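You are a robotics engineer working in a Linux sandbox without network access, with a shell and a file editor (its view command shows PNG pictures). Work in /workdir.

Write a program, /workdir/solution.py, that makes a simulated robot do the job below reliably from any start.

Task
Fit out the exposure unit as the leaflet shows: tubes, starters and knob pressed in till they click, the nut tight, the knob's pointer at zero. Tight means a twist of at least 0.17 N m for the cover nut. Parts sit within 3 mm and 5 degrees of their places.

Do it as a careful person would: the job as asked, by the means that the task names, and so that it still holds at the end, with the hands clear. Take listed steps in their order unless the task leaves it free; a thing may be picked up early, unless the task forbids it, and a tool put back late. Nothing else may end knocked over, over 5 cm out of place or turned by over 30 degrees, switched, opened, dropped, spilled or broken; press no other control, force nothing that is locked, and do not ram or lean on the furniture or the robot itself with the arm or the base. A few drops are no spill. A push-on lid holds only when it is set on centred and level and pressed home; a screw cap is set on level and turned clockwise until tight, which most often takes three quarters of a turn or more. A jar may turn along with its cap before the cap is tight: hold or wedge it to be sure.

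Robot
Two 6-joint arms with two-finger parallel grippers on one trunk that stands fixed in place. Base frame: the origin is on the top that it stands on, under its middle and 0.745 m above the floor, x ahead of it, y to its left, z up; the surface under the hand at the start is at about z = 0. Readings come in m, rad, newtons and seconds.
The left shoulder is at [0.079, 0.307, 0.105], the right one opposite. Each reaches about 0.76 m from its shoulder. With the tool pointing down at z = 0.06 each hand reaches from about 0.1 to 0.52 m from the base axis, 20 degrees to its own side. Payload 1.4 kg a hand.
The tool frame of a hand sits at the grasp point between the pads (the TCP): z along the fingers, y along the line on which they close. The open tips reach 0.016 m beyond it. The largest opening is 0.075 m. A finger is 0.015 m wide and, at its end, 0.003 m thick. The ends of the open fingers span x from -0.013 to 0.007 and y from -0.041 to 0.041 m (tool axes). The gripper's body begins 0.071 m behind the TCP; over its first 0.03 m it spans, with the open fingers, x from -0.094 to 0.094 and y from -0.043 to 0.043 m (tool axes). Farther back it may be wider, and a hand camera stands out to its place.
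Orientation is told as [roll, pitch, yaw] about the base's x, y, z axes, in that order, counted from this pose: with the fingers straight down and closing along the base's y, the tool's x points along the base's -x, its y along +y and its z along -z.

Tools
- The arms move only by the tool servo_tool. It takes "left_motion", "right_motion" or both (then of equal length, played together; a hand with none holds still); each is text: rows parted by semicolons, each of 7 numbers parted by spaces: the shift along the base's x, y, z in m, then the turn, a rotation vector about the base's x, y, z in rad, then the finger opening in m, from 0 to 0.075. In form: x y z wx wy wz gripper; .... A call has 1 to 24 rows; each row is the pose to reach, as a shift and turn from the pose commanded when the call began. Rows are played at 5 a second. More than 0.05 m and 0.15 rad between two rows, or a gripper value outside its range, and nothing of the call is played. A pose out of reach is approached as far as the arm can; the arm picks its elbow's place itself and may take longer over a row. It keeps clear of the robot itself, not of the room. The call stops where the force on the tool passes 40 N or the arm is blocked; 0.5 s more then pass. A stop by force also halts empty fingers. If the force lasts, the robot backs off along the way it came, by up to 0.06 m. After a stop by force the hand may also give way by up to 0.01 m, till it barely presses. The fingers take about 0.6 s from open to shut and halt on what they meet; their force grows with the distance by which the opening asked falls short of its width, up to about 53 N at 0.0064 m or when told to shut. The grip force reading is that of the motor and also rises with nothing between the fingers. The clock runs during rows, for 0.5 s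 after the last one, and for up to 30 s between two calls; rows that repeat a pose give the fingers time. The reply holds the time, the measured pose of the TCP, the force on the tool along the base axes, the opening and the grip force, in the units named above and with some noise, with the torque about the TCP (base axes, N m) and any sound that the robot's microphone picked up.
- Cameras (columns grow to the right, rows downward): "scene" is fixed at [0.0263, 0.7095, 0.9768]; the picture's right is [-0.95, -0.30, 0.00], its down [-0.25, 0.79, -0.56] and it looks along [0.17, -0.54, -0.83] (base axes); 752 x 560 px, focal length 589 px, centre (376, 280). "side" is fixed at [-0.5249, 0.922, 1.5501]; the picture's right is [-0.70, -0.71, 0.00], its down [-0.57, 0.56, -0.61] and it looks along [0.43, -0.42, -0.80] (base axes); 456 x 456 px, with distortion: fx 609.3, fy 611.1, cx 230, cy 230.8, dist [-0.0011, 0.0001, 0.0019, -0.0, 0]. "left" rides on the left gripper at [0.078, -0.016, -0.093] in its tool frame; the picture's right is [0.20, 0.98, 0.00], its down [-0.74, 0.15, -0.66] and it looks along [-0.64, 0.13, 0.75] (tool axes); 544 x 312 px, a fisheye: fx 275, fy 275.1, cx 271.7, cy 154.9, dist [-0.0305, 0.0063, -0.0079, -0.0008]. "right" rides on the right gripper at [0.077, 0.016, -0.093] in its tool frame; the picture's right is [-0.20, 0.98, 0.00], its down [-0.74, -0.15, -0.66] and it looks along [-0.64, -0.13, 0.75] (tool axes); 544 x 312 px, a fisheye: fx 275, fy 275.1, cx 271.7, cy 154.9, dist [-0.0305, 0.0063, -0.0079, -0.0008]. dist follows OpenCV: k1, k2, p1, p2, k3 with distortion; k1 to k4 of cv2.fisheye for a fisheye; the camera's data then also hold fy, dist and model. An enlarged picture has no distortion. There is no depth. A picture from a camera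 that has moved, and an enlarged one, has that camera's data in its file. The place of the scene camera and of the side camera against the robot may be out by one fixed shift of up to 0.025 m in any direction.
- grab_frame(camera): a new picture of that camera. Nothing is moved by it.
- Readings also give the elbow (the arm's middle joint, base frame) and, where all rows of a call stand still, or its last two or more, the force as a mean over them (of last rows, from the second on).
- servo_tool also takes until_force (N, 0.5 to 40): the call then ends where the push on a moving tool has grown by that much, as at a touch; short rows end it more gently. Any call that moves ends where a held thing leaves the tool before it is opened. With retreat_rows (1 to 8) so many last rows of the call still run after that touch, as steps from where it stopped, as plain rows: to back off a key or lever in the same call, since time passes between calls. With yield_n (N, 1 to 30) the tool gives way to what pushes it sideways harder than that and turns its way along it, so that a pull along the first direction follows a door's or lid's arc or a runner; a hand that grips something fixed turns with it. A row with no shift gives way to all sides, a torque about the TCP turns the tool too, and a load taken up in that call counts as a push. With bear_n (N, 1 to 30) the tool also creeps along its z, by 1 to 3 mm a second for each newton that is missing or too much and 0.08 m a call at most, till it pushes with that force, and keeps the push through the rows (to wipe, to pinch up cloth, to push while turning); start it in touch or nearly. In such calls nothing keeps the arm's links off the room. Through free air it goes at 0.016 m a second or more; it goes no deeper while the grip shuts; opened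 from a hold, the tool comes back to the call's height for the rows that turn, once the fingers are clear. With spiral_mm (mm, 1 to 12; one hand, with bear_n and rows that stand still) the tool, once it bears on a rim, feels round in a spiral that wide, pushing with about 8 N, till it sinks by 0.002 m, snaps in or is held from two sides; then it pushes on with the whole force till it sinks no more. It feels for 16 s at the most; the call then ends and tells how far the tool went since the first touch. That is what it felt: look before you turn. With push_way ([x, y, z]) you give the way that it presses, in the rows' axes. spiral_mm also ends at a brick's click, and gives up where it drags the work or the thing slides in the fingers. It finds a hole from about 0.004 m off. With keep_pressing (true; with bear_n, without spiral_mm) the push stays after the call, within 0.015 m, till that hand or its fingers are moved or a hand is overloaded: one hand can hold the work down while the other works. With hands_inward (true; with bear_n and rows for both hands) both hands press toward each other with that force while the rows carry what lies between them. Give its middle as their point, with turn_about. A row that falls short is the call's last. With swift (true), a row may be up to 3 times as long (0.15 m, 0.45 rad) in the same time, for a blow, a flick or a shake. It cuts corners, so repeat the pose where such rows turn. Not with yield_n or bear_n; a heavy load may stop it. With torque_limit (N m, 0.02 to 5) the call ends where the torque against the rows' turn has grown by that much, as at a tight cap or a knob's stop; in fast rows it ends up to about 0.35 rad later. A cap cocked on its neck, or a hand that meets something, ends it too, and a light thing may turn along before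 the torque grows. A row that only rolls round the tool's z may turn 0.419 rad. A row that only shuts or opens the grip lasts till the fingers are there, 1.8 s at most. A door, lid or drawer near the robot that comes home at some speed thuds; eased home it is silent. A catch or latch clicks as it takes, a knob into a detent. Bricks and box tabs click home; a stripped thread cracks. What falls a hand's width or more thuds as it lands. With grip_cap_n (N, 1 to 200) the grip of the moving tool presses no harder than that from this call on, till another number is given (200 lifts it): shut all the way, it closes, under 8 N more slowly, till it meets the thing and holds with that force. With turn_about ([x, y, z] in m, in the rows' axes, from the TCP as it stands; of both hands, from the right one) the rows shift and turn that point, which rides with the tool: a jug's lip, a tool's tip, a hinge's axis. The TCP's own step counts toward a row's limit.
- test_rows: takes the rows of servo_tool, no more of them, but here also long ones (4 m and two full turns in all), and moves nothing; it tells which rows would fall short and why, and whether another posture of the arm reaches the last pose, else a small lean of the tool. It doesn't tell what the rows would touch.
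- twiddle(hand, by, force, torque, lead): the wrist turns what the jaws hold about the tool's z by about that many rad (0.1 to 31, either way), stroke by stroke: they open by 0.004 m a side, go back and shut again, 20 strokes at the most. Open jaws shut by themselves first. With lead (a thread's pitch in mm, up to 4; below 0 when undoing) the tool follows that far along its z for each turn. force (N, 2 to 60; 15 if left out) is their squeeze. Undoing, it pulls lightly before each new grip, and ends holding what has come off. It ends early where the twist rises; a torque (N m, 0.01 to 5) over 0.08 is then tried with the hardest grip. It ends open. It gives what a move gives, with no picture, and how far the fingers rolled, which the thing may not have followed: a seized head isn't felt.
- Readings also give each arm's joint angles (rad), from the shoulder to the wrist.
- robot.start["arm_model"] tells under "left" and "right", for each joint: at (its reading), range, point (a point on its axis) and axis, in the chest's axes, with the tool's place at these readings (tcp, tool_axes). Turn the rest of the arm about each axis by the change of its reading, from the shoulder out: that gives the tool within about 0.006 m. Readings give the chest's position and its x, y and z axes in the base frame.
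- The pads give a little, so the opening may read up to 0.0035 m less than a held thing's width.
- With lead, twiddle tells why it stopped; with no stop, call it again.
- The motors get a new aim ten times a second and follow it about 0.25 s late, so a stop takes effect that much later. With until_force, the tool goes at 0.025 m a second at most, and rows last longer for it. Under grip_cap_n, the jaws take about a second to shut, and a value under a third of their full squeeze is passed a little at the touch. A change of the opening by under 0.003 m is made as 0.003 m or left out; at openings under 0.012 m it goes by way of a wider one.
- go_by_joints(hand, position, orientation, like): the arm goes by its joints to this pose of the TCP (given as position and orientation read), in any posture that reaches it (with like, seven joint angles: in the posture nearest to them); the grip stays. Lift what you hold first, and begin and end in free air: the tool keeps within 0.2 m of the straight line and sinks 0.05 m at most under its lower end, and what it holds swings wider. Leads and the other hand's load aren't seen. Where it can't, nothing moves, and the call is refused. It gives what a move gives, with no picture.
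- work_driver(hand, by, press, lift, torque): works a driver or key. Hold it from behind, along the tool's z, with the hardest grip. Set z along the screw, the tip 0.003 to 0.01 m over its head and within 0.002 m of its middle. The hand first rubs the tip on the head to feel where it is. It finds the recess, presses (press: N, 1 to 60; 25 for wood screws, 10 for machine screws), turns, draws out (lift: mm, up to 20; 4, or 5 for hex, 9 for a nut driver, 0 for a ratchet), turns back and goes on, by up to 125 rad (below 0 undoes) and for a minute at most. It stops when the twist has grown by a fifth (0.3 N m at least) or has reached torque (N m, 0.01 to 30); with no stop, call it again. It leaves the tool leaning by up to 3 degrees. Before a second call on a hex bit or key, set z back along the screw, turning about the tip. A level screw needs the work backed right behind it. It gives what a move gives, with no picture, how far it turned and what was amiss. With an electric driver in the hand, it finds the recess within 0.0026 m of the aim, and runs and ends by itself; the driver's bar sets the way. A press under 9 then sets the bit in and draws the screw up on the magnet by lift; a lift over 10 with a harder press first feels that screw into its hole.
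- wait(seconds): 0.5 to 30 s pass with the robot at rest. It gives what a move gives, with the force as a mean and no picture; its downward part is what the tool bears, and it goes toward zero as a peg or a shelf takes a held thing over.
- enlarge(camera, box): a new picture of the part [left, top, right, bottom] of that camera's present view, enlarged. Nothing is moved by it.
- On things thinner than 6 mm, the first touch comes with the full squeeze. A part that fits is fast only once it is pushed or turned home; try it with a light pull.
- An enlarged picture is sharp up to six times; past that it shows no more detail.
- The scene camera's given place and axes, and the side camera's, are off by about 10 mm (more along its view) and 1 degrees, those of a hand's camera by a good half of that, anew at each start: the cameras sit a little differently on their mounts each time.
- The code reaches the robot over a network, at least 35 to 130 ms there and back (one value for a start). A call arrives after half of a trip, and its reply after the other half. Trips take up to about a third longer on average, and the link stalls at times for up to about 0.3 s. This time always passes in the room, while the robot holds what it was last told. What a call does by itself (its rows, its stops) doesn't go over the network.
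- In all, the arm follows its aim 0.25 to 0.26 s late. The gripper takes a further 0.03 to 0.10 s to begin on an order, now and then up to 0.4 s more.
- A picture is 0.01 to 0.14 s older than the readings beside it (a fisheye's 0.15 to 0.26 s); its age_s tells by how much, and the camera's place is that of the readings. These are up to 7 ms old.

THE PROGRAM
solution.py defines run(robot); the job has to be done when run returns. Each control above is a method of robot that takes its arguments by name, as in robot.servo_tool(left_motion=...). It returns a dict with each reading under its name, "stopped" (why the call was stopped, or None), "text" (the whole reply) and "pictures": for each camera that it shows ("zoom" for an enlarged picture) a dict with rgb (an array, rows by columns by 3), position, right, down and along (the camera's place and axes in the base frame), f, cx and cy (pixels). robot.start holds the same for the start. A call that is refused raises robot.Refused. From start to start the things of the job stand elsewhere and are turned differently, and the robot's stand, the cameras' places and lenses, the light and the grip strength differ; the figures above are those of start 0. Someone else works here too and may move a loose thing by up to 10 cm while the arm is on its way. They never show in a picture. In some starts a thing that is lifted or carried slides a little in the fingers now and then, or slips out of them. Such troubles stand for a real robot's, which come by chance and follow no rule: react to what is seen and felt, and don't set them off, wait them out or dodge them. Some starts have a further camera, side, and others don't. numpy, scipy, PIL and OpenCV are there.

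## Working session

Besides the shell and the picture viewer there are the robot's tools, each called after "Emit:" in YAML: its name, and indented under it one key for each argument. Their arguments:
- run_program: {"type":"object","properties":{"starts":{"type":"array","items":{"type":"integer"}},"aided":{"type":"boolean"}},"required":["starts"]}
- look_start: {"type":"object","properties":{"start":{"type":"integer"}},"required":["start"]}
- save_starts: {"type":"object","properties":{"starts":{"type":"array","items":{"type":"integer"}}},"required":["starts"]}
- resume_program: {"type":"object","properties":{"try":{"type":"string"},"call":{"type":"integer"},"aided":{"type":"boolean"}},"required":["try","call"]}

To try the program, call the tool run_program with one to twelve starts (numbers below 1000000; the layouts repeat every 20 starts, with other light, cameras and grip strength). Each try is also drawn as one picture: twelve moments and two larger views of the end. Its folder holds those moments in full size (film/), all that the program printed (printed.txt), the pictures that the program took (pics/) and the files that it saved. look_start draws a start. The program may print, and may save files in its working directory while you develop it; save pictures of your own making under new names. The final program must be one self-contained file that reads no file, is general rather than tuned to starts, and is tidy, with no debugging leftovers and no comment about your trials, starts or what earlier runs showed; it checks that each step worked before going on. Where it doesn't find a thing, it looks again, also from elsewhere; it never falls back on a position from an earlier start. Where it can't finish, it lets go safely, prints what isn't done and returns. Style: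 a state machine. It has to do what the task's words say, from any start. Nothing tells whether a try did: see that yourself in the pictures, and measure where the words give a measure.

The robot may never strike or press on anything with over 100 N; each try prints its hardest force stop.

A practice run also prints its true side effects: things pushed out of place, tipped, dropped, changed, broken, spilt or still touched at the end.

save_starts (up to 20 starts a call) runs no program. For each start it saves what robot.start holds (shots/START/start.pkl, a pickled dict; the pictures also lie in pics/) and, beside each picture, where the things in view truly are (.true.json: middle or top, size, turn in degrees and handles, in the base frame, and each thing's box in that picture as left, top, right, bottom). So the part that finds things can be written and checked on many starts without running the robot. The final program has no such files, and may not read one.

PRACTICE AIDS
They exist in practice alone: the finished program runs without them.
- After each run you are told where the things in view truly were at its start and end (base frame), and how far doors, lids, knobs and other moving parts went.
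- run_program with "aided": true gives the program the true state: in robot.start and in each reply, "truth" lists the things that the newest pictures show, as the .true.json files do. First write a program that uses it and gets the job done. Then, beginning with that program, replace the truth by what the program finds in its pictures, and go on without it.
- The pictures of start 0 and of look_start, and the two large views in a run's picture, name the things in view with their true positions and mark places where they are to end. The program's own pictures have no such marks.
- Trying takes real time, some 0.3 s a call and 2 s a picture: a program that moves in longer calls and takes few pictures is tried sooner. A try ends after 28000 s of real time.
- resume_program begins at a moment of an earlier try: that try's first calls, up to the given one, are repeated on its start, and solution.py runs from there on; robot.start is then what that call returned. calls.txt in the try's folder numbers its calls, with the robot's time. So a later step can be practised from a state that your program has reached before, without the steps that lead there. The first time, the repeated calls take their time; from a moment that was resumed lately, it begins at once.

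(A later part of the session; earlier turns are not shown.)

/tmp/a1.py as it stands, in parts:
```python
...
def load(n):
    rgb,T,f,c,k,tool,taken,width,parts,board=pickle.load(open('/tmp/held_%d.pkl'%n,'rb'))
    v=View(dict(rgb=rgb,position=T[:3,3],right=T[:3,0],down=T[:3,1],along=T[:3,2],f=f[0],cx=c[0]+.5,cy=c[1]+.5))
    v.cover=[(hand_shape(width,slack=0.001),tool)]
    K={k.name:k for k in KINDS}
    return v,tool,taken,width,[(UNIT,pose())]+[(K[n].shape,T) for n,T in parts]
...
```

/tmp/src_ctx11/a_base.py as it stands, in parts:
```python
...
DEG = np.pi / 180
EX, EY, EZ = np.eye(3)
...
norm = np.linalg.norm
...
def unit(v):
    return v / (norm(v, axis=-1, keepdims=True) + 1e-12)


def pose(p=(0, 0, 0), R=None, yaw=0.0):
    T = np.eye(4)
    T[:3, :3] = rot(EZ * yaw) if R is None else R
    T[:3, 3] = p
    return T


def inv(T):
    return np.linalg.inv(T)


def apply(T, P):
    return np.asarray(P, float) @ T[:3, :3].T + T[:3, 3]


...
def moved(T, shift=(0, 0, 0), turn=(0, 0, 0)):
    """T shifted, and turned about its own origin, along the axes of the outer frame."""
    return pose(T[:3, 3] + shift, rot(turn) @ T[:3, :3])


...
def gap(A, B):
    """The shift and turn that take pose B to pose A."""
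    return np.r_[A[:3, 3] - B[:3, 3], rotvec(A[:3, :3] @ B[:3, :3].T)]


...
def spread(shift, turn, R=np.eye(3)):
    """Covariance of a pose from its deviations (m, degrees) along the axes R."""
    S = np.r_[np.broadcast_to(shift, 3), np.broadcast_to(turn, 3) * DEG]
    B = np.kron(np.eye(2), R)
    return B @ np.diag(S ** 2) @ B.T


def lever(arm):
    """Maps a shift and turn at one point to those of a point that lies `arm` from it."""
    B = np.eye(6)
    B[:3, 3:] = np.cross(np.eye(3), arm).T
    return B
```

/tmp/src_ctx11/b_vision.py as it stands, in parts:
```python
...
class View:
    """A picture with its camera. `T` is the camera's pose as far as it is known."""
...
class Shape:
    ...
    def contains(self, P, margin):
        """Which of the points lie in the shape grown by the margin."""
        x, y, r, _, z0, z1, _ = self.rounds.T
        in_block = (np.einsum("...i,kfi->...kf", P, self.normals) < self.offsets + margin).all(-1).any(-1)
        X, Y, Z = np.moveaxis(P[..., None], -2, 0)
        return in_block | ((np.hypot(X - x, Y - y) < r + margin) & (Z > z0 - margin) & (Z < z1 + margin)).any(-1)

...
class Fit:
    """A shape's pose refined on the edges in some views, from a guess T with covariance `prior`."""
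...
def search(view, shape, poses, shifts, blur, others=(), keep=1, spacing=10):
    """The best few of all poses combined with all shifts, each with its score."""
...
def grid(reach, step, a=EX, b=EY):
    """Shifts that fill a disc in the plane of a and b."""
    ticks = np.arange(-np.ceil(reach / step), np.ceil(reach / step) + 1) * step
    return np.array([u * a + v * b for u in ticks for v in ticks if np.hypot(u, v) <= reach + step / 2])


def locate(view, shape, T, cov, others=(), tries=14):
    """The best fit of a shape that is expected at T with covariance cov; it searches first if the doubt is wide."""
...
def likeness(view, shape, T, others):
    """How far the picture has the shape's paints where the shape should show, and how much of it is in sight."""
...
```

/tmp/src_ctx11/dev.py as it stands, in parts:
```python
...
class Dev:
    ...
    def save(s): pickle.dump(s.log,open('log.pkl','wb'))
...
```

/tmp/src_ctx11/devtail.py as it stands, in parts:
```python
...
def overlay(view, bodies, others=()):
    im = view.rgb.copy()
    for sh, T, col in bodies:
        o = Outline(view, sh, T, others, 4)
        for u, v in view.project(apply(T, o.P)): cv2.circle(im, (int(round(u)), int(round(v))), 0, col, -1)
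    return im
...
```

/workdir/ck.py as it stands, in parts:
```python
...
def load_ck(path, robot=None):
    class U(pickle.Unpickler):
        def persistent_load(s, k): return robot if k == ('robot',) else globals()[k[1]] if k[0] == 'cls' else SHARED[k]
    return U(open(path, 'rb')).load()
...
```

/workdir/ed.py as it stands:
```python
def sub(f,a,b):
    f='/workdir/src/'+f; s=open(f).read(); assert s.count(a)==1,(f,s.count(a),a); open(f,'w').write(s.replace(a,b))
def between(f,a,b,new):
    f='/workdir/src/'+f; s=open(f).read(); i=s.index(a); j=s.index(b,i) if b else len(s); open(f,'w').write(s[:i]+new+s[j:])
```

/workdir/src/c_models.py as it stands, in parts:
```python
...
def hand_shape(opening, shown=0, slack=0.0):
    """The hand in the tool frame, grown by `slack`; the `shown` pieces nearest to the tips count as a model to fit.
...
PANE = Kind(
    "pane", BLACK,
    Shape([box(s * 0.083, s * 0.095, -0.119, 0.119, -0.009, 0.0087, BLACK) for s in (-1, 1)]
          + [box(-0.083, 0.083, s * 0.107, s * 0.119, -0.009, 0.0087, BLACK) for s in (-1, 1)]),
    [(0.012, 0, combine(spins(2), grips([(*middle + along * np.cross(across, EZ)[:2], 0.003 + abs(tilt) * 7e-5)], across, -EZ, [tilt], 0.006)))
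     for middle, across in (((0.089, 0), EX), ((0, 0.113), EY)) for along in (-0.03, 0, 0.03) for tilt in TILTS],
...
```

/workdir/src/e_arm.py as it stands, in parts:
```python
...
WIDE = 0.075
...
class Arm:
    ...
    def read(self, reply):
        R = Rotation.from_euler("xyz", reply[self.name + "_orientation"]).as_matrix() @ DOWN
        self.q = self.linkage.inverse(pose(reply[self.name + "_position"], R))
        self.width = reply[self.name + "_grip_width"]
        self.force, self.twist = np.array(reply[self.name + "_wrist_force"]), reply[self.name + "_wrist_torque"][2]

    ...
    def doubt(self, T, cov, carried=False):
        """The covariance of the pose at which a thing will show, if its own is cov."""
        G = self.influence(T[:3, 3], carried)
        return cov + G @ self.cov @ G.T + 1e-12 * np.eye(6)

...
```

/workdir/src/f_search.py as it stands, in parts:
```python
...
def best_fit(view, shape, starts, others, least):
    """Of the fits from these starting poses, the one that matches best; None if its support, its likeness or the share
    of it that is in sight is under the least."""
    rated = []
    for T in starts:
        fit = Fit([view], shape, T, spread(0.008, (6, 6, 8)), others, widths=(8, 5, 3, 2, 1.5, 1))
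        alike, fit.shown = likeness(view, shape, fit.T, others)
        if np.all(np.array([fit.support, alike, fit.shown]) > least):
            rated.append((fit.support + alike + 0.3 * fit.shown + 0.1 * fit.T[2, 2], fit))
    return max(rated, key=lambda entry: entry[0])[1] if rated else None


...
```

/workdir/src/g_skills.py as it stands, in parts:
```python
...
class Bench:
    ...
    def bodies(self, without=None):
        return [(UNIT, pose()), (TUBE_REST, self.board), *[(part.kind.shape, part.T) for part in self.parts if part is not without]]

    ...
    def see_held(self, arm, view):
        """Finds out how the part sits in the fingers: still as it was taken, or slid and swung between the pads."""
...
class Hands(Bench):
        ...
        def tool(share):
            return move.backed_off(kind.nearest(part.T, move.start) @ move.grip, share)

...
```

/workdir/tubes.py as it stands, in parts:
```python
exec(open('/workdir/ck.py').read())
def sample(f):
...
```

```bash
cd /workdir; cat > e_tmp.py <<'E'
from ed import *
sub('f_search.py','''        if np.all(np.array([fit.support, alike, fit.shown]) > least):
''','''        known = any(body is shape and shape.contains(apply(inv(at), fit.T[:3, 3]), 0.003) for body, at in others)
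        if np.all(np.array([fit.support, alike, fit.shown]) > least) and not known:
''')
sub('f_search.py','''    """Of the fits from these starting poses, the one that matches best; None if its support, its likeness or the share
    of it that is in sight is under the least."""''','''    """Of the fits from these starting poses, the one that matches best and is none of the other bodies; None if its
    support, its likeness or the share of it that is in sight is under the least."""''')
E
python3 e_tmp.py; ls /tmp/rp; cat src/e_arm.py
```

```text
019_start0
019_start1
019_start18
019_start2
# ---------------------------------------------------------------- the arms

WIDE = 0.075


class Trouble(Exception):
    """A step did not go as it should."""


class Arm:
    """An arm with its hand camera. It learns from pictures where the tool truly is, and works round the friction.

    A link's true angle is its reading, plus an offset, a sag under weight, a give under the motor's push and a
    local rest. A Kalman filter estimates these along with the arm's foot and the camera's mount."""

    FRICTION = np.array([(0.0072, 0.004, 0.004, 0.013, 0.0125, 0.013), (0, 0.00227, 0.0024, 0.0039, 0.02, 0)])
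    PLAY = np.array([0.011, 0.04, 0.026, 0.022, 0.022, 0.02])
    RIPPLE = np.array([0.0012, 0.0025, 0.0025, 0.002, 0.0018, 0.002])
    STIFFNESS = np.array([80, 80, 80, 10, 10, 10])
    LOCAL = np.array([0.001, 0.001, 0.001, 0.0025, 0.002, 0.004])

    def __init__(self, robot, name, heard):
        self.robot, self.name, self.side, self.heard = robot, name, 1 if name == "left" else -1, heard
        self.linkage = Linkage(robot.start["arm_model"][name], np.array(robot.start["chest position"]), self.side)
        self.base, self.mount = pose(), self.linkage.mirror * MOUNT @ np.diag([self.side, self.side, 1, 1])
        self.terms = np.array([np.zeros(6), (0, 0.001, 0.001, 0.013, 0.018, 0), (0.45, 0, 0, 0.12, 0.25, 0.05), np.zeros(6)])
        doubt = [np.full(6, 0.035), (0, 0.001, 0.002, 0.01, 0.01, 0), (0.12, 0.03, 0.03, 0.1, 0.1, 0.1), self.LOCAL,
                 (0.02, 0.02, 0.006, 0.012, 0.012, 0.03), (0.0045, 0.0045, 0.0045, 0.01, 0.01, 0.01)]
        self.cov = np.diag(np.concatenate(doubt) ** 2)
        self.lens = View(robot.start["pictures"][name])
        self.read(robot.start)
        self.aim, self.opening, self.squeeze = self.q.copy(), WIDE, 200
        self.held = self.grip = self.taken = None
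        self.load, self.brace = np.zeros(6), np.zeros(6)
        self.parked = self.linkage.inverse(pose((0.24, 0.3 * self.side, 0.17), rot(-0.3 * EY) @ DOWN))
        self.parked[0] = -0.8 if name == "left" else 0
        self.gains = self.white_balance()

    # where the tool is

    def read(self, reply):
        R = Rotation.from_euler("xyz", reply[self.name + "_orientation"]).as_matrix() @ DOWN
        self.q = self.linkage.inverse(pose(reply[self.name + "_position"], R))
        self.width = reply[self.name + "_grip_width"]
        self.force, self.twist = np.array(reply[self.name + "_wrist_force"]), reply[self.name + "_wrist_torque"][2]

    def torques(self, q, own=1.0):
        return self.linkage.weight_torques(q, *self.load.reshape(2, 3), own)

    def band(self, q):
        """How far each motor trails its aim for friction, which grows with the load."""
        return self.FRICTION[0] + self.FRICTION[1] * np.abs(self.torques(q))

    def factors(self, q, lag):
        return np.ones(6), self.torques(q), -np.clip(lag, -self.PLAY, self.PLAY), np.ones(6)

    def bias(self, q, lag=0.0):
        return sum(term * factor for term, factor in zip(self.terms, self.factors(q, lag)))

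    @property
    def links(self):
        return self.q + self.bias(self.q, self.aim - self.q)

    def tool_at(self, links):
        return self.base @ self.linkage.forward(links)

    def links_for(self, T):
        return self.linkage.inverse(inv(self.base) @ T)

    def room(self, links):
        return self.linkage.room(links - self.bias(links))

    @property
    def tool(self):
        return self.tool_at(self.links)

    def jacobian(self, point):
        places, axes = self.linkage.joints(self.links)
        axes = axes @ self.base[:3, :3].T
        return np.c_[np.cross(axes, point - apply(self.base, places)), axes].T

    # looking

    def white_balance(self):
        """The colour gains that make the fingers look grey."""
        self.lens.T = self.tool @ self.mount
        uv = self.lens.lattice(3).reshape(-1, 2)
        depth = cast([(hand_shape(self.width), self.tool)], self.lens.T[:3, 3], self.lens.rays(uv))[0]
        colours = self.lens.rgb[self.lens.pixels(uv[np.isfinite(depth)])]
        grey = colours[colours.sum(1) <= np.percentile(colours.sum(1), 70)].mean(0) + 1
        return grey.mean() / grey

    def photo(self, points=None):
        """A picture from the hand's camera: the whole view, or enlarged about some points."""
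        self.lens.T = self.tool @ self.mount
        if points is None:
            reply = self.robot.grab_frame(camera=self.name)
        else:
            uv = np.clip(self.lens.project(points), 0, self.lens.size)
            size = int(np.clip(np.ptp(uv, axis=0).max() + 30, 130, self.lens.size[1]))
            corner = np.clip((uv.min(0) + uv.max(0) - size) / 2, 0, self.lens.size - size).astype(int)
            box = [int(value) for value in (*corner, *(corner + size))]
            reply = self.robot.enlarge(camera=self.name, box=box)
        self.listen(reply)
        view = View(reply["pictures"][self.name if points is None else "zoom"], self.gains)
        view.T, view.cover = self.lens.T, [(hand_shape(self.width, slack=0.001), self.tool)]
        return view

    def influence(self, point, carried):
        """How the filter's errors move the place at which something seems to be."""
        J, R = self.jacobian(point), np.kron(np.eye(2), self.tool[:3, :3])
        arm = [J * factor for factor in self.factors(self.q, self.aim - self.q)] + [lever(point - self.base[:3, 3])]
        return -np.c_[np.hstack(arm) * (not carried), lever(point - (self.tool @ self.mount)[:3, 3]) @ R]

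    def doubt(self, T, cov, carried=False):
        """The covariance of the pose at which a thing will show, if its own is cov."""
        G = self.influence(T[:3, 3], carried)
        return cov + G @ self.cov @ G.T + 1e-12 * np.eye(6)

    def learn(self, view, T, cov, fit, carried=False):
        """Shares what a fit found out between the filter and the thing expected at T; gives the thing's pose."""
        S, tool = self.doubt(T, cov, carried), self.tool
        gain = self.cov @ self.influence(T[:3, 3], carried).T @ inv(S)
        step, own = gain @ gap(fit.T, T), cov @ inv(S) @ gap(fit.T, T)
        self.cov = self.cov - gain @ (S - fit.cov) @ gain.T
        self.terms = self.terms + step[:24].reshape(4, 6)
        self.base, self.mount = moved(self.base, step[24:27], step[27:30]), moved(self.mount, step[30:33], step[33:])
        T, seen = moved(T, own[:3], own[3:]), inv(view.T) @ fit.T
        if carried:
            T = self.tool @ self.mount @ seen
        else:
            self.base = T @ inv(self.tool @ self.mount @ seen) @ self.base
        view.T = self.tool @ self.mount
        view.cover = [(shape, self.tool @ inv(tool) @ at) for shape, at in view.cover]
        return T

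    def allow_for_drift(self, shift=0.001):
        """Widens the doubt about the unit's place, as it may slide when it is touched."""
        about = lever(self.base[:3, 3])
        self.cov[24:30, 24:30] += about @ spread((shift, shift, 0), (0, 0, 400 * shift)) @ about.T

    # moving

    def listen(self, reply):
        self.heard += re.findall(r"snap|click|pop|thud|crack", reply["text"].partition("heard:")[2].partition("\n")[0])

    def call(self, control, **arguments):
        before, reply = self.q, getattr(self.robot, control)(**arguments)
        self.read(reply)
        self.listen(reply)
        keep = np.ones(36)
        keep[18:24] = np.exp(-np.abs(self.q - before).sum() / 0.6)
        self.terms[3] *= keep[18]
        self.cov *= np.outer(keep, keep)
        self.cov[18:24, 18:24] += np.diag((1 - keep[18] ** 2) * self.LOCAL ** 2)
        return reply

    def bracing(self, aims):
        return -self.torques(aims, own=0.037) / self.STIFFNESS

    def rows(self, angles, opening):
        """The rows that lead from the last command through these joint angles, as the robot's controls take them."""
        start = self.linkage.forward(self.aim + self.brace)
        rows = [(*gap(T, start), opening) for T in self.linkage.forward(angles)]
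        return {self.name + "_motion": "; ".join(" ".join(f"{value:.5f}" for value in row) for row in rows)}

    def would_reach(self, path, opening):
        """Whether the robot would let the links go through these angles."""
        path = np.vstack([np.linspace(self.links, path[0], 8)[1:], path[1:]])
        if self.room(path).min() < 0:
            return False
        aims = path - self.bias(path)
        return "fall short" not in self.robot.test_rows(**self.rows(aims + self.bracing(aims), opening))["text"]

    def play(self, aims, rest=2, **options):
        """Commands these joint angles row by row, braced against the load; raises Trouble if the robot stops."""
        fade = np.r_[np.linspace(1, 0, len(aims) + 1)[1:], np.zeros(rest)]
        aims = np.array([*aims, *[aims[-1]] * rest])
        braces = self.bracing(aims) + fade[:, None] * (self.brace - self.bracing(self.aim))
        aims = np.clip(aims + braces, self.linkage.low + 0.008, self.linkage.high - 0.008) - braces
        path = self.in_short_steps(np.array([(self.aim, self.brace), *zip(aims, braces)]))
        for part in np.split(path, range(24, len(path), 24)):
            reply = self.call("servo_tool", **self.rows(part.sum(1), self.opening), **options)
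            self.aim, self.brace = part[-1].copy()
            if reply["stopped"]:
                self.aim, self.brace = self.q.copy(), np.zeros(6)
                raise Trouble(f"the {self.name} arm was stopped: {reply['stopped']}")
            if "out of reach" in reply["text"]:
                self.aim = self.q + np.clip(self.aim - self.q, -self.band(self.q), self.band(self.q))
                raise Trouble(f"the {self.name} arm fell short")
        return reply

    def in_short_steps(self, path):
        """The aims and braces that follow the first pair, with more put in where a step is too long for a row."""
        T = self.linkage.forward(path.sum(1))
        steps = np.array([gap(b, a) for a, b in zip(T, T[1:])])
        cuts = 1 + np.maximum(norm(steps[:, :3], axis=1) / 0.047, norm(steps[:, 3:], axis=1) / 0.14).astype(int)
        return np.concatenate([np.linspace(a, b, count + 1)[1:] for a, b, count in zip(path, path[1:], cuts)])

    def bear(self, push=0.0):
        """Sets the load that the next rows brace against: the held part's weight, less a downward push (N) on it."""
        weight, point = (self.held.kind.weight, self.grip[:3, 3]) if self.held else (0.0, TIP * EZ)
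        self.load = np.r_[(push - weight) * EZ, point * (1, self.side, 1)]

    def push(self, force):
        """Bears straight down with this force (N), on something that keeps the tool where it is."""
        before, flex = self.load[2], self.bias(self.q)
        self.bear(force)
        rows = 2 + int(abs(self.load[2] - before) / 3.5)
        return self.play(np.linspace(self.aim, self.aim + flex - self.bias(self.q), rows)[1:])

    def relax(self):
        """Takes all strain out of the joints."""
        self.play(self.paced([self.aim, self.q], 0.1))

    def paced(self, path, speed):
        """The joint path cut into rows that move the tool at about this speed (m/s)."""
        path = np.array(path)
        fine = np.concatenate([np.linspace(a, b, 12)[1:] for a, b in zip(path, path[1:])])
        T = self.linkage.forward(np.vstack([path[:1], fine]))
        turns = Rotation.from_matrix(T[1:, :3, :3] @ np.swapaxes(T[:-1, :3, :3], 1, 2)).magnitude()
        effort = np.r_[0, np.cumsum(np.maximum(norm(np.diff(T[:, :3, 3], axis=0), axis=1), turns / 3)) + 1e-9]
        count = int(np.ceil(effort[-1] / (speed / 5)))
        steps = np.r_[0.5, np.ones(count - 1), 0.5, 0.25] if count > 1 else np.ones(1)
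        marks = steps.cumsum() / steps.sum() * effort[-1]
        return np.stack([np.interp(marks, effort, column) for column in np.vstack([path[:1], fine]).T], 1)

    def follow(self, rows, free=True, start=None):
        """Takes the links from where they are, or were last sent, through these angles, leading each joint by its friction."""
        at, aim, aims = self.links if start is None else start, self.aim.copy(), []
        way, run = np.where(np.abs(self.aim - self.q) > 0.6 * self.band(self.q), np.sign(self.aim - self.q), 0), np.zeros(6)
        for links in rows:
            go = np.abs(links - at) > 0.0012
            turn = go & (np.sign(links - at) != way)
            way = np.where(go, np.sign(links - at), way)
            lag = way * self.band(links)
            led = links - self.bias(links, lag) + lag
            run = np.where(turn, 0, run) + go * np.abs(links - at)
            onward = aim + (links - at) - (self.bias(links) - self.bias(at))
            aim = np.where(turn | (go & (run > 0.05)), led, np.where(go, onward, aim))
            at = np.where(go, links, at)
            aims.append(aim)
        reply = self.play(aims, rest=3)
        self.aim += 0.3 * free * (run > 0.025) * np.clip(self.q + lag - self.aim, -0.008, 0.008)
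        return reply

    def go(self, links, speed=0.17):
        return self.follow(self.paced([self.links, links], speed))

    def line(self, T):
        """The joint path on which the tool goes straight to T."""
        now = self.tool
        step = gap(T, now)
        path = self.links_for(np.array([moved(now, k * step[:3], k * step[3:]) for k in np.linspace(0, 1, 5)[1:]]))
        if self.room(path).min() < min(0, self.room(self.links) - 0.01):
            raise Trouble(f"the {self.name} arm cannot reach there")
        return path

    def slide(self, T, speed=0.06):
        """Takes the tool straight to T; raises Trouble if something keeps it from sinking or from rising."""
        way = np.sign(T[2, 3] - self.tool[2, 3])
        self.follow(self.paced([self.links, *self.line(T)], speed))
        if way * (T[2, 3] - self.tool[2, 3]) > 0.009:
            raise Trouble(f"something holds the {self.name} hand back")

    def grope(self, poses):
        """Goes slowly through poses that may lie a little inside what the held part touches."""
        path = [self.links, *self.links_for(np.array(poses))]
        if self.room(np.array(path[1:])).min() < -0.02:
            raise Trouble(f"the {self.name} arm cannot reach there")
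        return self.follow(np.vstack([np.vstack([self.paced([a, b], 0.018), b]) for a, b in zip(path, path[1:])]), free=False)

    def home_in(self, T, point, tolerance):
        """Nudges single joints until the tool is at T, within tolerances taken at the point. A tool that does not
        follow rests on something, and is given a goal just above that."""
        choices = np.array(list(itertools.product((False, True), repeat=6)))
        for attempt in range(5):
            error = lever(point - T[:3, 3]) @ gap(T, self.tool) / tolerance
            if max(norm(error[:2]), abs(error[2]), norm(error[3:5]), abs(error[5])) < 1:
                return
            J, lag, band = self.jacobian(point) / tolerance[:, None], self.aim - self.q, self.band(self.q)
            if attempt and norm(self.jacobian(point)[:3] @ (lag - np.clip(lag, -band, band))) > 0.004:
                rise = max(-error[2] * tolerance[2], 0) + 0.001
                if rise > 0.0055:
                    raise Trouble(f"something is under the {self.name} hand")
                T, point = raised(T, rise), point + rise * EZ
                self.relax()
                self.go(self.links_for(T), 0.03)
            elif attempt < 4:
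                steps = np.linalg.pinv(J * choices[:, None], 1e-6) @ error
                turning = steps * lag < 0.6 * band * np.abs(steps)
                scatter = choices * self.RIPPLE * np.where(turning, 1.0, 0.6)
                cost = ((steps @ J.T - error) ** 2).sum(1) + scatter ** 2 @ (J ** 2).sum(0)
                best = 1 + cost[1:].argmin()
                led = steps[best] + (0.85 * np.sign(steps[best]) * band - lag) * (1 + self.terms[2]) * turning[best]
                self.play(self.paced([self.aim, self.aim + led * choices[best]], 0.1))

    def set_fingers(self, opening, squeeze=200):
        cap = {} if squeeze == self.squeeze else {"grip_cap_n": squeeze}
        self.opening, self.squeeze = opening, squeeze
        return self.play([self.aim], rest=2, **cap)
```

```bash
cd /workdir; cat > /tmp/reg.py <<'E'
exec(open('/workdir/ck.py').read())
def mkview(r):
    v=View(dict(rgb=r['rgb'],position=r['T'][:3,3],right=r['T'][:3,0],down=r['T'][:3,1],along=r['T'][:3,2],f=r['f'][0],fy=r['f'][1],cx=r['c'][0]+.5,cy=r['c'][1]+.5))
    v.blown=r['blown']; v.k=r['k']; return v
def cases(what,runs='*'):
    for f in sorted(glob.glob('/tmp/rp/019_start%s/v_*_%s.pkl'%(runs,what))):
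        ckf=f.replace('/v_','/ck_')
        if not os.path.exists(ckf): continue
        d=pickle.load(open(f,'rb')); job=load_ck(ckf)[0]; v=mkview(d['view'])
        arm=job.arms[d['arm']=='right'] if 'arm' in d else None
        v.cover=[(hand_shape(arm.width,slack=0.001),arm.tool)] if arm else [(hand_shape(WIDE,slack=0.001),d['cover'])]
        yield f.split('019_')[1][:-4].replace('/v_',' '),d,job,arm,v
MM=np.array([1000,1000,1000,57.3,57.3,57.3])
E
cat > /tmp/b1.py <<'E'
exec(open('/tmp/reg.py').read())
for name,d,job,arm,v in cases('held',sys.argv[1]):
    kind=arm.held.kind
    if sys.argv[2:] and kind.name.split()[-1] not in sys.argv[2:]: continue
    T0=arm.tool@arm.taken; t0=time.time(); seen=job.see_held(arm,v); dt=time.time()-t0
    T=arm.tool@arm.grip; others=job.bodies(arm.held)
    f=Fit([v],kind.shape,T,spread(1e-4,0.05),others,widths=(1.5,)); al=likeness(v,kind.shape,T,others)
    print(name,kind.name,seen,'%.1fs sup %.2f al %.2f sh %.2f'%(dt,f.support,*al),'vs old',(gap(arm.grip,d['grip'])*MM).round(1),'vs taken',(gap(T,T0)*MM).round(1),flush=True)
E
python3 /tmp/b1.py '*' pane cover reflector
```

```text
start0 0075_held reflector True 1.7s sup 0.77 al 0.98 sh 0.73 vs old [ 0.  0.  0. -0.  0.  0.] vs taken [-0.4 -1.1 -1.2 -0.2  0.  -0.2]
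start0 0080_held reflector True 1.8s sup 0.72 al 1.00 sh 0.72 vs old [ 0.  0.  0.  0. -0. -0.] vs taken [-0.1 -0.6 -1.3 -0.3 -0.1 -0. ]
start0 0082_held reflector True 1.7s sup 0.74 al 1.00 sh 0.72 vs old [-0.  0.  0. -0. -0. -0.] vs taken [ 0.  -0.7 -1.3 -0.2 -0.1 -0. ]
start0 0458_held timer cover True 0.6s sup 0.74 al 0.98 sh 0.21 vs old [-0.  0.  0.  0. -0. -0.] vs taken [-0.4  0.   0.4  0.7  0.5  0. ]
start0 0463_held timer cover True 0.7s sup 0.67 al 0.98 sh 0.20 vs old [ 0.  0. -0.  0.  0.  0.] vs taken [-0.6  0.2  0.3  0.4  0.5 -0.1]
start0 0465_held timer cover True 0.7s sup 0.54 al 0.98 sh 0.23 vs old [ 0. -0. -0. -0.  0. -0.] vs taken [-0.2  0.5 -2.3 -0.1 -2.4 -0.6]
start0 0658_held pane True 0.0s sup 0.87 al 0.96 sh 0.78 vs old [-0. -0. -0. -0.  0.  0.] vs taken [ 0.1  0.2 -0.1  0.3  0.3 -0.3]
start0 0666_held pane True 0.8s sup 0.28 al 0.63 sh 0.77 vs old [-0. -0.  0.  0.  0.  0.] vs taken [ 0.2 -2.2 -1.4 -0.5 -0.8  1.2]
start0 0668_held pane True 0.9s sup 0.41 al 0.63 sh 0.76 vs old [ 0. -0. -0.  0. -0.  0.] vs taken [-0.1  9.4 -7.5 -1.9 -0.2  0.2]
start1 0071_held reflector True 1.4s sup 0.55 al 1.00 sh 0.77 vs old [ 0. -0.  0.  0.  0. -0.] vs taken [ 0.1 -0.2  0.5  0.2 -0.2  0. ]
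start1 0075_held reflector True 1.6s sup 0.64 al 1.00 sh 0.76 vs old [-0.  0.  0.  0.  0. -0.] vs taken [-0.   0.2  0.6  0.2 -0.1 -0.2]
start1 0077_held reflector True 1.5s sup 0.63 al 1.00 sh 0.76 vs old [ 0.  0. -0. -0.  0. -0.] vs taken [-0.   0.2  0.5  0.2 -0.  -0.2]
start1 0492_held timer cover True 0.7s sup 0.72 al 0.84 sh 0.16 vs old [ 0. -0. -0. -0.  0. -0.] vs taken [-0.8  0.5  1.   0.9  0.9 -0.4]
start1 0497_held timer cover True 0.6s sup 0.61 al 0.97 sh 0.17 vs old [ 0.  0. -0.  0. -0. -0.] vs taken [-0.3  0.1 -0.2  0.2  0.   0.1]
start1 0499_held timer cover True 0.6s sup 0.50 al 0.84 sh 0.16 vs old [-0.  0. -0.  0.  0. -0.] vs taken [-0.6  0.   0.   0.3  0.1  0.1]
start1 0682_held pane True 0.5s sup 0.78 al 0.93 sh 0.88 vs old [-0. -0. -0. -0.  0.  0.] vs taken [-0.2  0.8 -0.3 -0.   0.2  0. ]
start1 0688_held pane True 0.7s sup 0.64 al 0.79 sh 0.68 vs old [ 0. -0. -0.  0. -0.  0.] vs taken [-0.  -1.  -0.3  0.1 -0.3 -0. ]
start1 0690_held pane True 0.6s sup 0.47 al 0.69 sh 0.87 vs old [ 0.  0.  0. -0. -0.  0.] vs taken [ 0.  -0.7 -0.6  0.  -0.3  0.1]
start18 0066_held reflector True 1.8s sup 0.55 al 1.00 sh 0.60 vs old [ 0.  0. -0.  0. -0. -0.] vs taken [-0.3  0.2 -0.3  0.5 -0.1  0. ]
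start18 0071_held reflector True 1.9s sup 0.71 al 0.98 sh 0.57 vs old [-0. -0.  0.  0.  0.  0.] vs taken [-0.1 -0.2 -0.3 -0.3  0.  -0. ]
start18 0073_held reflector True 2.1s sup 0.70 al 0.99 sh 0.60 vs old [-0. -0. -0. -0.  0.  0.] vs taken [-0.1 -0.2 -0.3 -0.4  0.1 -0.1]
start18 0430_held timer cover True 0.6s sup 0.74 al 0.82 sh 0.18 vs old [ 0.  0. -0. -0. -0. -0.] vs taken [-0.3 -0.   0.3  0.7 -0.   0.2]
start18 0435_held timer cover True 0.8s sup 0.65 al 0.98 sh 0.18 vs old [ 0.  0.  0.  0. -0. -0.] vs taken [-0.3  0.1  0.2  0.2 -0.1  0.1]
start18 0437_held timer cover True 0.8s sup 0.53 al 0.84 sh 0.18 vs old [ 0. -0. -0. -0. -0. -0.] vs taken [-0.3  0.1  0.2  0.2  0.1  0. ]
start18 1430_held pane True 0.0s sup 0.86 al 0.95 sh 0.16 vs old [-0. -0.  0. -0.  0.  0.] vs taken [-0.1 -0.4 -0.4  0.2  0.1 -0.1]
start18 1436_held pane True 1.0s sup 0.71 al 0.81 sh 0.16 vs old [-0.  0. -0.  0.  0.  0.] vs taken [ 0.  -0.1 -2.6 -2.3 -0.4 -0. ]
start18 1438_held pane True 1.0s sup 0.73 al 0.83 sh 0.16 vs old [-0. -0.  0. -0.  0. -0.] vs taken [ 0.1 -0.1 -2.8 -2.3 -0.5 -0.1]
```

```bash
cd /workdir; cat > /tmp/b2.py <<'E'
exec(open('/tmp/reg.py').read())
ims=[]
for name,d,job,arm,v in cases('held',sys.argv[1]):
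    kind=arm.held.kind
    if kind is not PANE: continue
    tool=arm.tool; T=tool@arm.taken; others=job.bodies(arm.held); piv=tool@pose(0.01*EZ); rng=np.random.default_rng(0); res=[]
    ax=unit(np.cross(EZ,T[:3,3]-piv[:3,3])); t0=time.time()
    for i in range(60):
        Tn=moved(piv,tool[:3,:3]@(rng.normal(0,0.004,3)*(1,0,1)),ax*rng.uniform(-1,7)*DEG+tool[:3,1]*rng.normal(0,2)*DEG)@inv(piv)@T
        about=lever(Tn[:3,3]-piv[:3,3]); wide=about@spread((0.003,0.0003,0.003),(3,4,1),tool[:3,:3])@about.T
        f=Fit([v],PANE.shape,Tn,arm.doubt(Tn,wide,True),others,widths=(8,5,3,1.5,1))
        al=likeness(v,kind.shape,f.T,others)[0]
        res.append((f.support+al,f.support,al,f.T))
    res.sort(key=lambda e:-e[0])
    print(name,'width %.4f'%arm.width,'%.1fs'%(time.time()-t0))
    shown=[]
    for s,su,al,Tn in res:
        if any(norm(gap(Tn,o)*MM)<1.5 for o in shown): continue
        shown.append(Tn); g=gap(Tn,T)
        print('  %.2f sup %.2f al %.2f'%(s,su,al),(g*MM).round(1), 'at grip', ((apply(Tn@inv(T),piv[:3,3])-piv[:3,3])*1000).round(1), 'n',sum(norm(gap(Tn,o[3])*MM)<1.5 for o in res))
        if len(shown)==3: break
    ims.append(cv2.resize(overlay(v,[(PANE.shape,res[0][3],(255,0,255))],others),(420,420)))
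Image.fromarray(np.vstack([np.hstack(ims[i:i+3]) for i in range(0,len(ims)-2,3)])).save('/tmp/o.png')
E
python3 /tmp/b2.py '*'
```

```text
start0 0658_held width 0.0116 5.8s
  1.83 sup 0.87 al 0.96 [-0.  -0.1  0.5  0.3  0.6 -0.3] at grip [0.  0.2 1.4] n 45
  1.83 sup 0.87 al 0.96 [ 0.1  1.  -0.5  0.1 -0.  -0.5] at grip [ 0.   1.7 -0.6] n 44
  1.81 sup 0.86 al 0.95 [ 0.3 -1.1  1.2  0.6  1.2  0.2] at grip [ 0.5 -1.6  2.9] n 6
start0 0666_held width 0.0116 7.6s
  1.53 sup 0.58 al 0.95 [  0.5  -4.9 -14.3   1.6  -4.    0.2] at grip [-0.2 -4.9 -8. ] n 8
  1.53 sup 0.56 al 0.97 [  0.5  -3.9 -13.2   1.4  -4.6   0.5] at grip [-0.3 -3.4 -6.1] n 18
  1.49 sup 0.53 al 0.97 [  0.8  -3.1 -11.9   1.3  -5.4   0.6] at grip [-0.2 -2.4 -3.6] n 13
start0 0668_held width 0.0116 9.3s
  1.50 sup 0.58 al 0.92 [ 0.3 -3.8 -9.7 -2.7 -4.   1.3] at grip [-0.3 -1.4 -3.5] n 19
  1.48 sup 0.56 al 0.92 [ 0.5 -2.8 -8.6 -2.8 -4.6  1.4] at grip [-0.2 -0.2 -1.5] n 8
  1.47 sup 0.57 al 0.90 [  0.4  -5.1 -10.9  -2.4  -3.1   0.9] at grip [ 0.  -3.4 -6. ] n 10
start1 0682_held width 0.0115 6.5s
  1.71 sup 0.77 al 0.94 [-0.3  1.2 -0.6 -0.  -0.1 -0.1] at grip [-0.4  1.3 -0.7] n 52
  1.35 sup 0.56 al 0.79 [ 2.2 -9.3 -1.1 -0.2 -0.5 -0.2] at grip [ 2.1 -9.  -1.8] n 5
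  1.33 sup 0.54 al 0.79 [ 2.4 -7.6 -2.7 -0.3 -1.5 -0.7] at grip [ 2.  -6.5 -4.9] n 3
start1 0688_held width 0.0115 7.0s
  1.45 sup 0.65 al 0.80 [-0.2 -1.3 -0.4  0.2 -0.3 -0.1] at grip [-0.2 -1.6 -0. ] n 28
  1.43 sup 0.64 al 0.78 [-0.2 -2.2 -1.4  0.4  0.4 -0.5] at grip [-0.2 -3.  -2.1] n 16
  1.29 sup 0.54 al 0.75 [ -0.1 -13.2  -0.5   0.   -0.2   0. ] at grip [ -0.1 -13.2  -0.2] n 1
start1 0690_held width 0.0115 6.4s
  1.21 sup 0.41 al 0.81 [ -0.  -12.5  -1.5  -0.1  -0.1   0.1] at grip [ -0.  -12.4  -1.4] n 1
  1.16 sup 0.47 al 0.69 [ 0.  -1.  -0.8  0.2 -0.2 -0.1] at grip [-0.  -1.1 -0.5] n 11
  1.10 sup 0.47 al 0.63 [-0.2 -5.3 -7.1  0.1 -1.  -0.1] at grip [-0.3 -5.5 -5.6] n 1
start18 1430_held width 0.0116 6.1s
  1.81 sup 0.86 al 0.95 [-0.1 -0.4 -0.5  0.2  0.1 -0.1] at grip [-0.1 -0.2 -0.3] n 54
  1.77 sup 0.82 al 0.95 [-0.  -3.1 -0.6  0.8  0.5 -0.3] at grip [ 0.2 -2.7  0.6] n 1
  1.74 sup 0.79 al 0.95 [-0.1  2.3 -0.7 -0.1  0.2 -0.1] at grip [-0.   2.4 -0.4] n 1
start18 1436_held width 0.0116 7.1s
  1.53 sup 0.72 al 0.81 [ 0.1 -0.1 -3.  -2.4 -0.4 -0.1] at grip [-0.   0.1 -1. ] n 36
  1.49 sup 0.68 al 0.81 [ 0.1 -3.  -3.3 -2.1 -0.6  0. ] at grip [ 0.1 -2.7 -1.2] n 2
  1.44 sup 0.63 al 0.81 [ 0.1 -4.9 -3.5 -1.9 -0.9  0.1] at grip [ 0.  -4.5 -1.1] n 1
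start18 1438_held width 0.0116 7.0s
  1.57 sup 0.74 al 0.84 [ 0.2  0.  -3.1 -2.5 -0.6 -0.2] at grip [ 0.   0.2 -0.8] n 42
  1.54 sup 0.73 al 0.81 [-1.3  0.5  1.3 -0.3 -0.8  0.6] at grip [-1.1  1.6  2.8] n 1
  1.54 sup 0.70 al 0.83 [ 0.2 -3.1 -3.2 -2.  -0.6 -0. ] at grip [ 0.1 -2.8 -1.1] n 1
```

View /tmp/o.png

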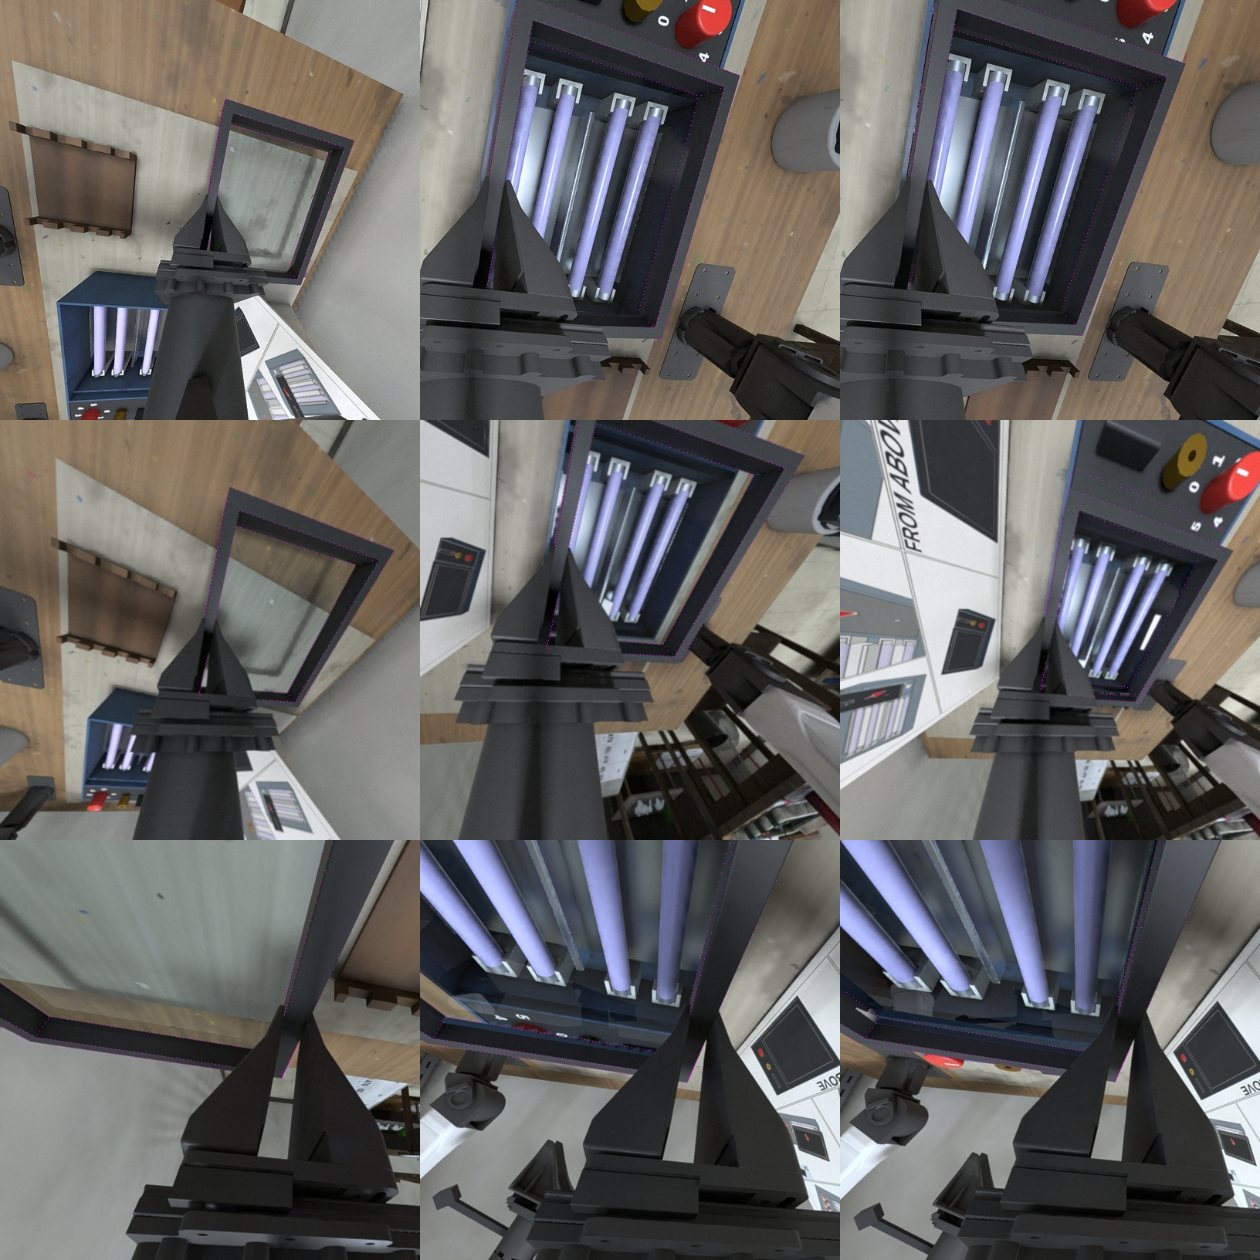

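```bash
cd /workdir; cat src/a_base.py | sed -n 1,98p; cat > e_tmp.py <<'E'
from ed import *
between('g_skills.py','    def see_held(','        seen = fit.support > 0.25','''    def see_held(self, arm, view):
        """Finds out how the part sits in the fingers: still as it was taken, or slid and swung between the pads.
        One that is held by its edge may have sagged as well."""
        kind, tool, others = arm.held.kind, arm.tool, self.bodies(arm.held)
        T, pads = tool @ arm.taken, tool @ pose(0.01 * EZ)
        overhang = (T[:3, 3] - pads[:3, 3]) @ tool[:3, 1]
        sags = np.outer((0, 2.5 * DEG, 5 * DEG)[:1 + 2 * (abs(overhang) > 0.05)], np.sign(overhang) * np.cross(EZ, tool[:3, 1]))

        def belief(T, slide, sway, swing):
            about = lever(T[:3, 3] - pads[:3, 3])
            return about @ spread((slide, 0.0003, slide), (sway, swing, 1), tool[:3, :3]) @ about.T

        cov = belief(T, 0.001, 1, 1.5)
        fit = locate(view, kind.shape, T, arm.doubt(T, cov, True), others)
        if fit.support < 0.8:
            swings = np.outer(np.linspace(-10, 10, 21) * min(0.0025 / kind.radius, 5 * DEG), tool[:3, 1])
            poses = [moved(pads, turn=swing + sag) @ inv(pads) @ T for swing in swings for sag in sags]
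            least = max(fit.support + 0.08, 0.4), max(likeness(view, kind.shape, fit.T, others)[0] - 0.1, 0.55)
            merit = 0.0
            for _, start in search(view, kind.shape, poses, grid(0.014, 0.001, tool[:3, 0], tool[:3, 2]), 3, others, keep=3 * len(sags)):
                wide = belief(start, 0.003, len(sags), 4)
                slid = Fit([view], kind.shape, start, arm.doubt(start, wide, True), others, widths=(5, 3, 1.5, 1))
                match = np.array([slid.support, likeness(view, kind.shape, slid.T, others)[0]])
                if np.all(match > least) and match.sum() > merit:
                    T, cov, fit, merit, arm.taken = start, wide, slid, match.sum(), inv(tool) @ slid.T
''')
E
python3 e_tmp.py; python3 /tmp/b1.py '*' pane; ls /tmp/rp
```

```text
import itertools
import re

import cv2
import numpy as np
from scipy import ndimage
from scipy.spatial.transform import Rotation

# ---------------------------------------------------------------- rigid motions

DEG = np.pi / 180
EX, EY, EZ = np.eye(3)
DOWN = np.diag([-1.0, 1.0, -1.0])
norm = np.linalg.norm


def rot(v):
    return cv2.Rodrigues(np.asarray(v, float))[0]


def rotvec(R):
    return Rotation.from_matrix(R).as_rotvec()


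def unit(v):
    return v / (norm(v, axis=-1, keepdims=True) + 1e-12)


def pose(p=(0, 0, 0), R=None, yaw=0.0):
    T = np.eye(4)
    T[:3, :3] = rot(EZ * yaw) if R is None else R
    T[:3, 3] = p
    return T


def inv(T):
    return np.linalg.inv(T)


def apply(T, P):
    return np.asarray(P, float) @ T[:3, :3].T + T[:3, 3]


def apply_all(poses, P):
    return P @ np.swapaxes(poses[:, :3, :3], 1, 2) + poses[:, None, :3, 3]


def raised(T, height):
    return pose(EZ * height) @ T


def moved(T, shift=(0, 0, 0), turn=(0, 0, 0)):
    """T shifted, and turned about its own origin, along the axes of the outer frame."""
    return pose(T[:3, 3] + shift, rot(turn) @ T[:3, :3])


def spins(count):
    return np.array([pose(yaw=2 * np.pi * k / count) for k in range(count)])


def combine(A, B):
    return (A[:, None] @ B[None]).reshape(-1, 4, 4)


def gap(A, B):
    """The shift and turn that take pose B to pose A."""
    return np.r_[A[:3, 3] - B[:3, 3], rotvec(A[:3, :3] @ B[:3, :3].T)]


def yaw_of(T):
    return np.arctan2(T[1, 0], T[0, 0])


def squared_up(R):
    u, _, v = np.linalg.svd(R)
    return u @ v


def turn_onto(a, b):
    """The shortest rotation that takes direction a to direction b."""
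    axis = np.cross(a, b)
    return rot(unit(axis) * np.arctan2(norm(axis), a @ b))


def spread(shift, turn, R=np.eye(3)):
    """Covariance of a pose from its deviations (m, degrees) along the axes R."""
    S = np.r_[np.broadcast_to(shift, 3), np.broadcast_to(turn, 3) * DEG]
    B = np.kron(np.eye(2), R)
    return B @ np.diag(S ** 2) @ B.T


def lever(arm):
    """Maps a shift and turn at one point to those of a point that lies `arm` from it."""
    B = np.eye(6)
    B[:3, 3:] = np.cross(np.eye(3), arm).T
    return B


start0 0658_held pane True 0.0s sup 0.87 al 0.96 sh 0.78 vs old [-0. -0. -0. -0.  0.  0.] vs taken [ 0.1  0.2 -0.1  0.3  0.3 -0.3]
start0 0666_held pane True 3.0s sup 0.57 al 0.96 sh 0.77 vs old [-4.6 -0.4 11.9  2.4 -2.1  2.6] vs taken [  0.5  -4.6 -13.9   1.6  -4.2   0.2]
start0 0668_held pane True 3.2s sup 0.56 al 0.78 sh 0.78 vs old [ 0.2 -0.3  4.2  3.2  0.5  0.9] vs taken [  0.2   7.1 -11.   -2.5  -3.3   1. ]
start1 0682_held pane True 2.2s sup 0.78 al 0.93 sh 0.88 vs old [-0. -0. -0. -0.  0.  0.] vs taken [-0.2  0.8 -0.3 -0.   0.2  0. ]
start1 0688_held pane True 2.7s sup 0.64 al 0.79 sh 0.68 vs old [ 0. -0. -0.  0. -0.  0.] vs taken [-0.  -1.  -0.3  0.1 -0.3 -0. ]
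start1 0690_held pane True 2.3s sup 0.47 al 0.69 sh 0.87 vs old [ 0.  0.  0. -0. -0.  0.] vs taken [ 0.  -0.7 -0.6  0.  -0.3  0.1]
start18 1430_held pane True 0.0s sup 0.86 al 0.95 sh 0.16 vs old [-0. -0.  0. -0.  0.  0.] vs taken [-0.1 -0.4 -0.4  0.2  0.1 -0.1]
start18 1436_held pane True 3.5s sup 0.71 al 0.81 sh 0.16 vs old [-0.  0. -0.  0.  0.  0.] vs taken [ 0.  -0.1 -2.6 -2.3 -0.4 -0. ]
start18 1438_held pane True 3.5s sup 0.73 al 0.83 sh 0.16 vs old [-0. -0.  0. -0.  0. -0.] vs taken [ 0.1 -0.1 -2.8 -2.3 -0.5 -0.1]
019_start0
019_start1
019_start18
019_start2
019_start3
```

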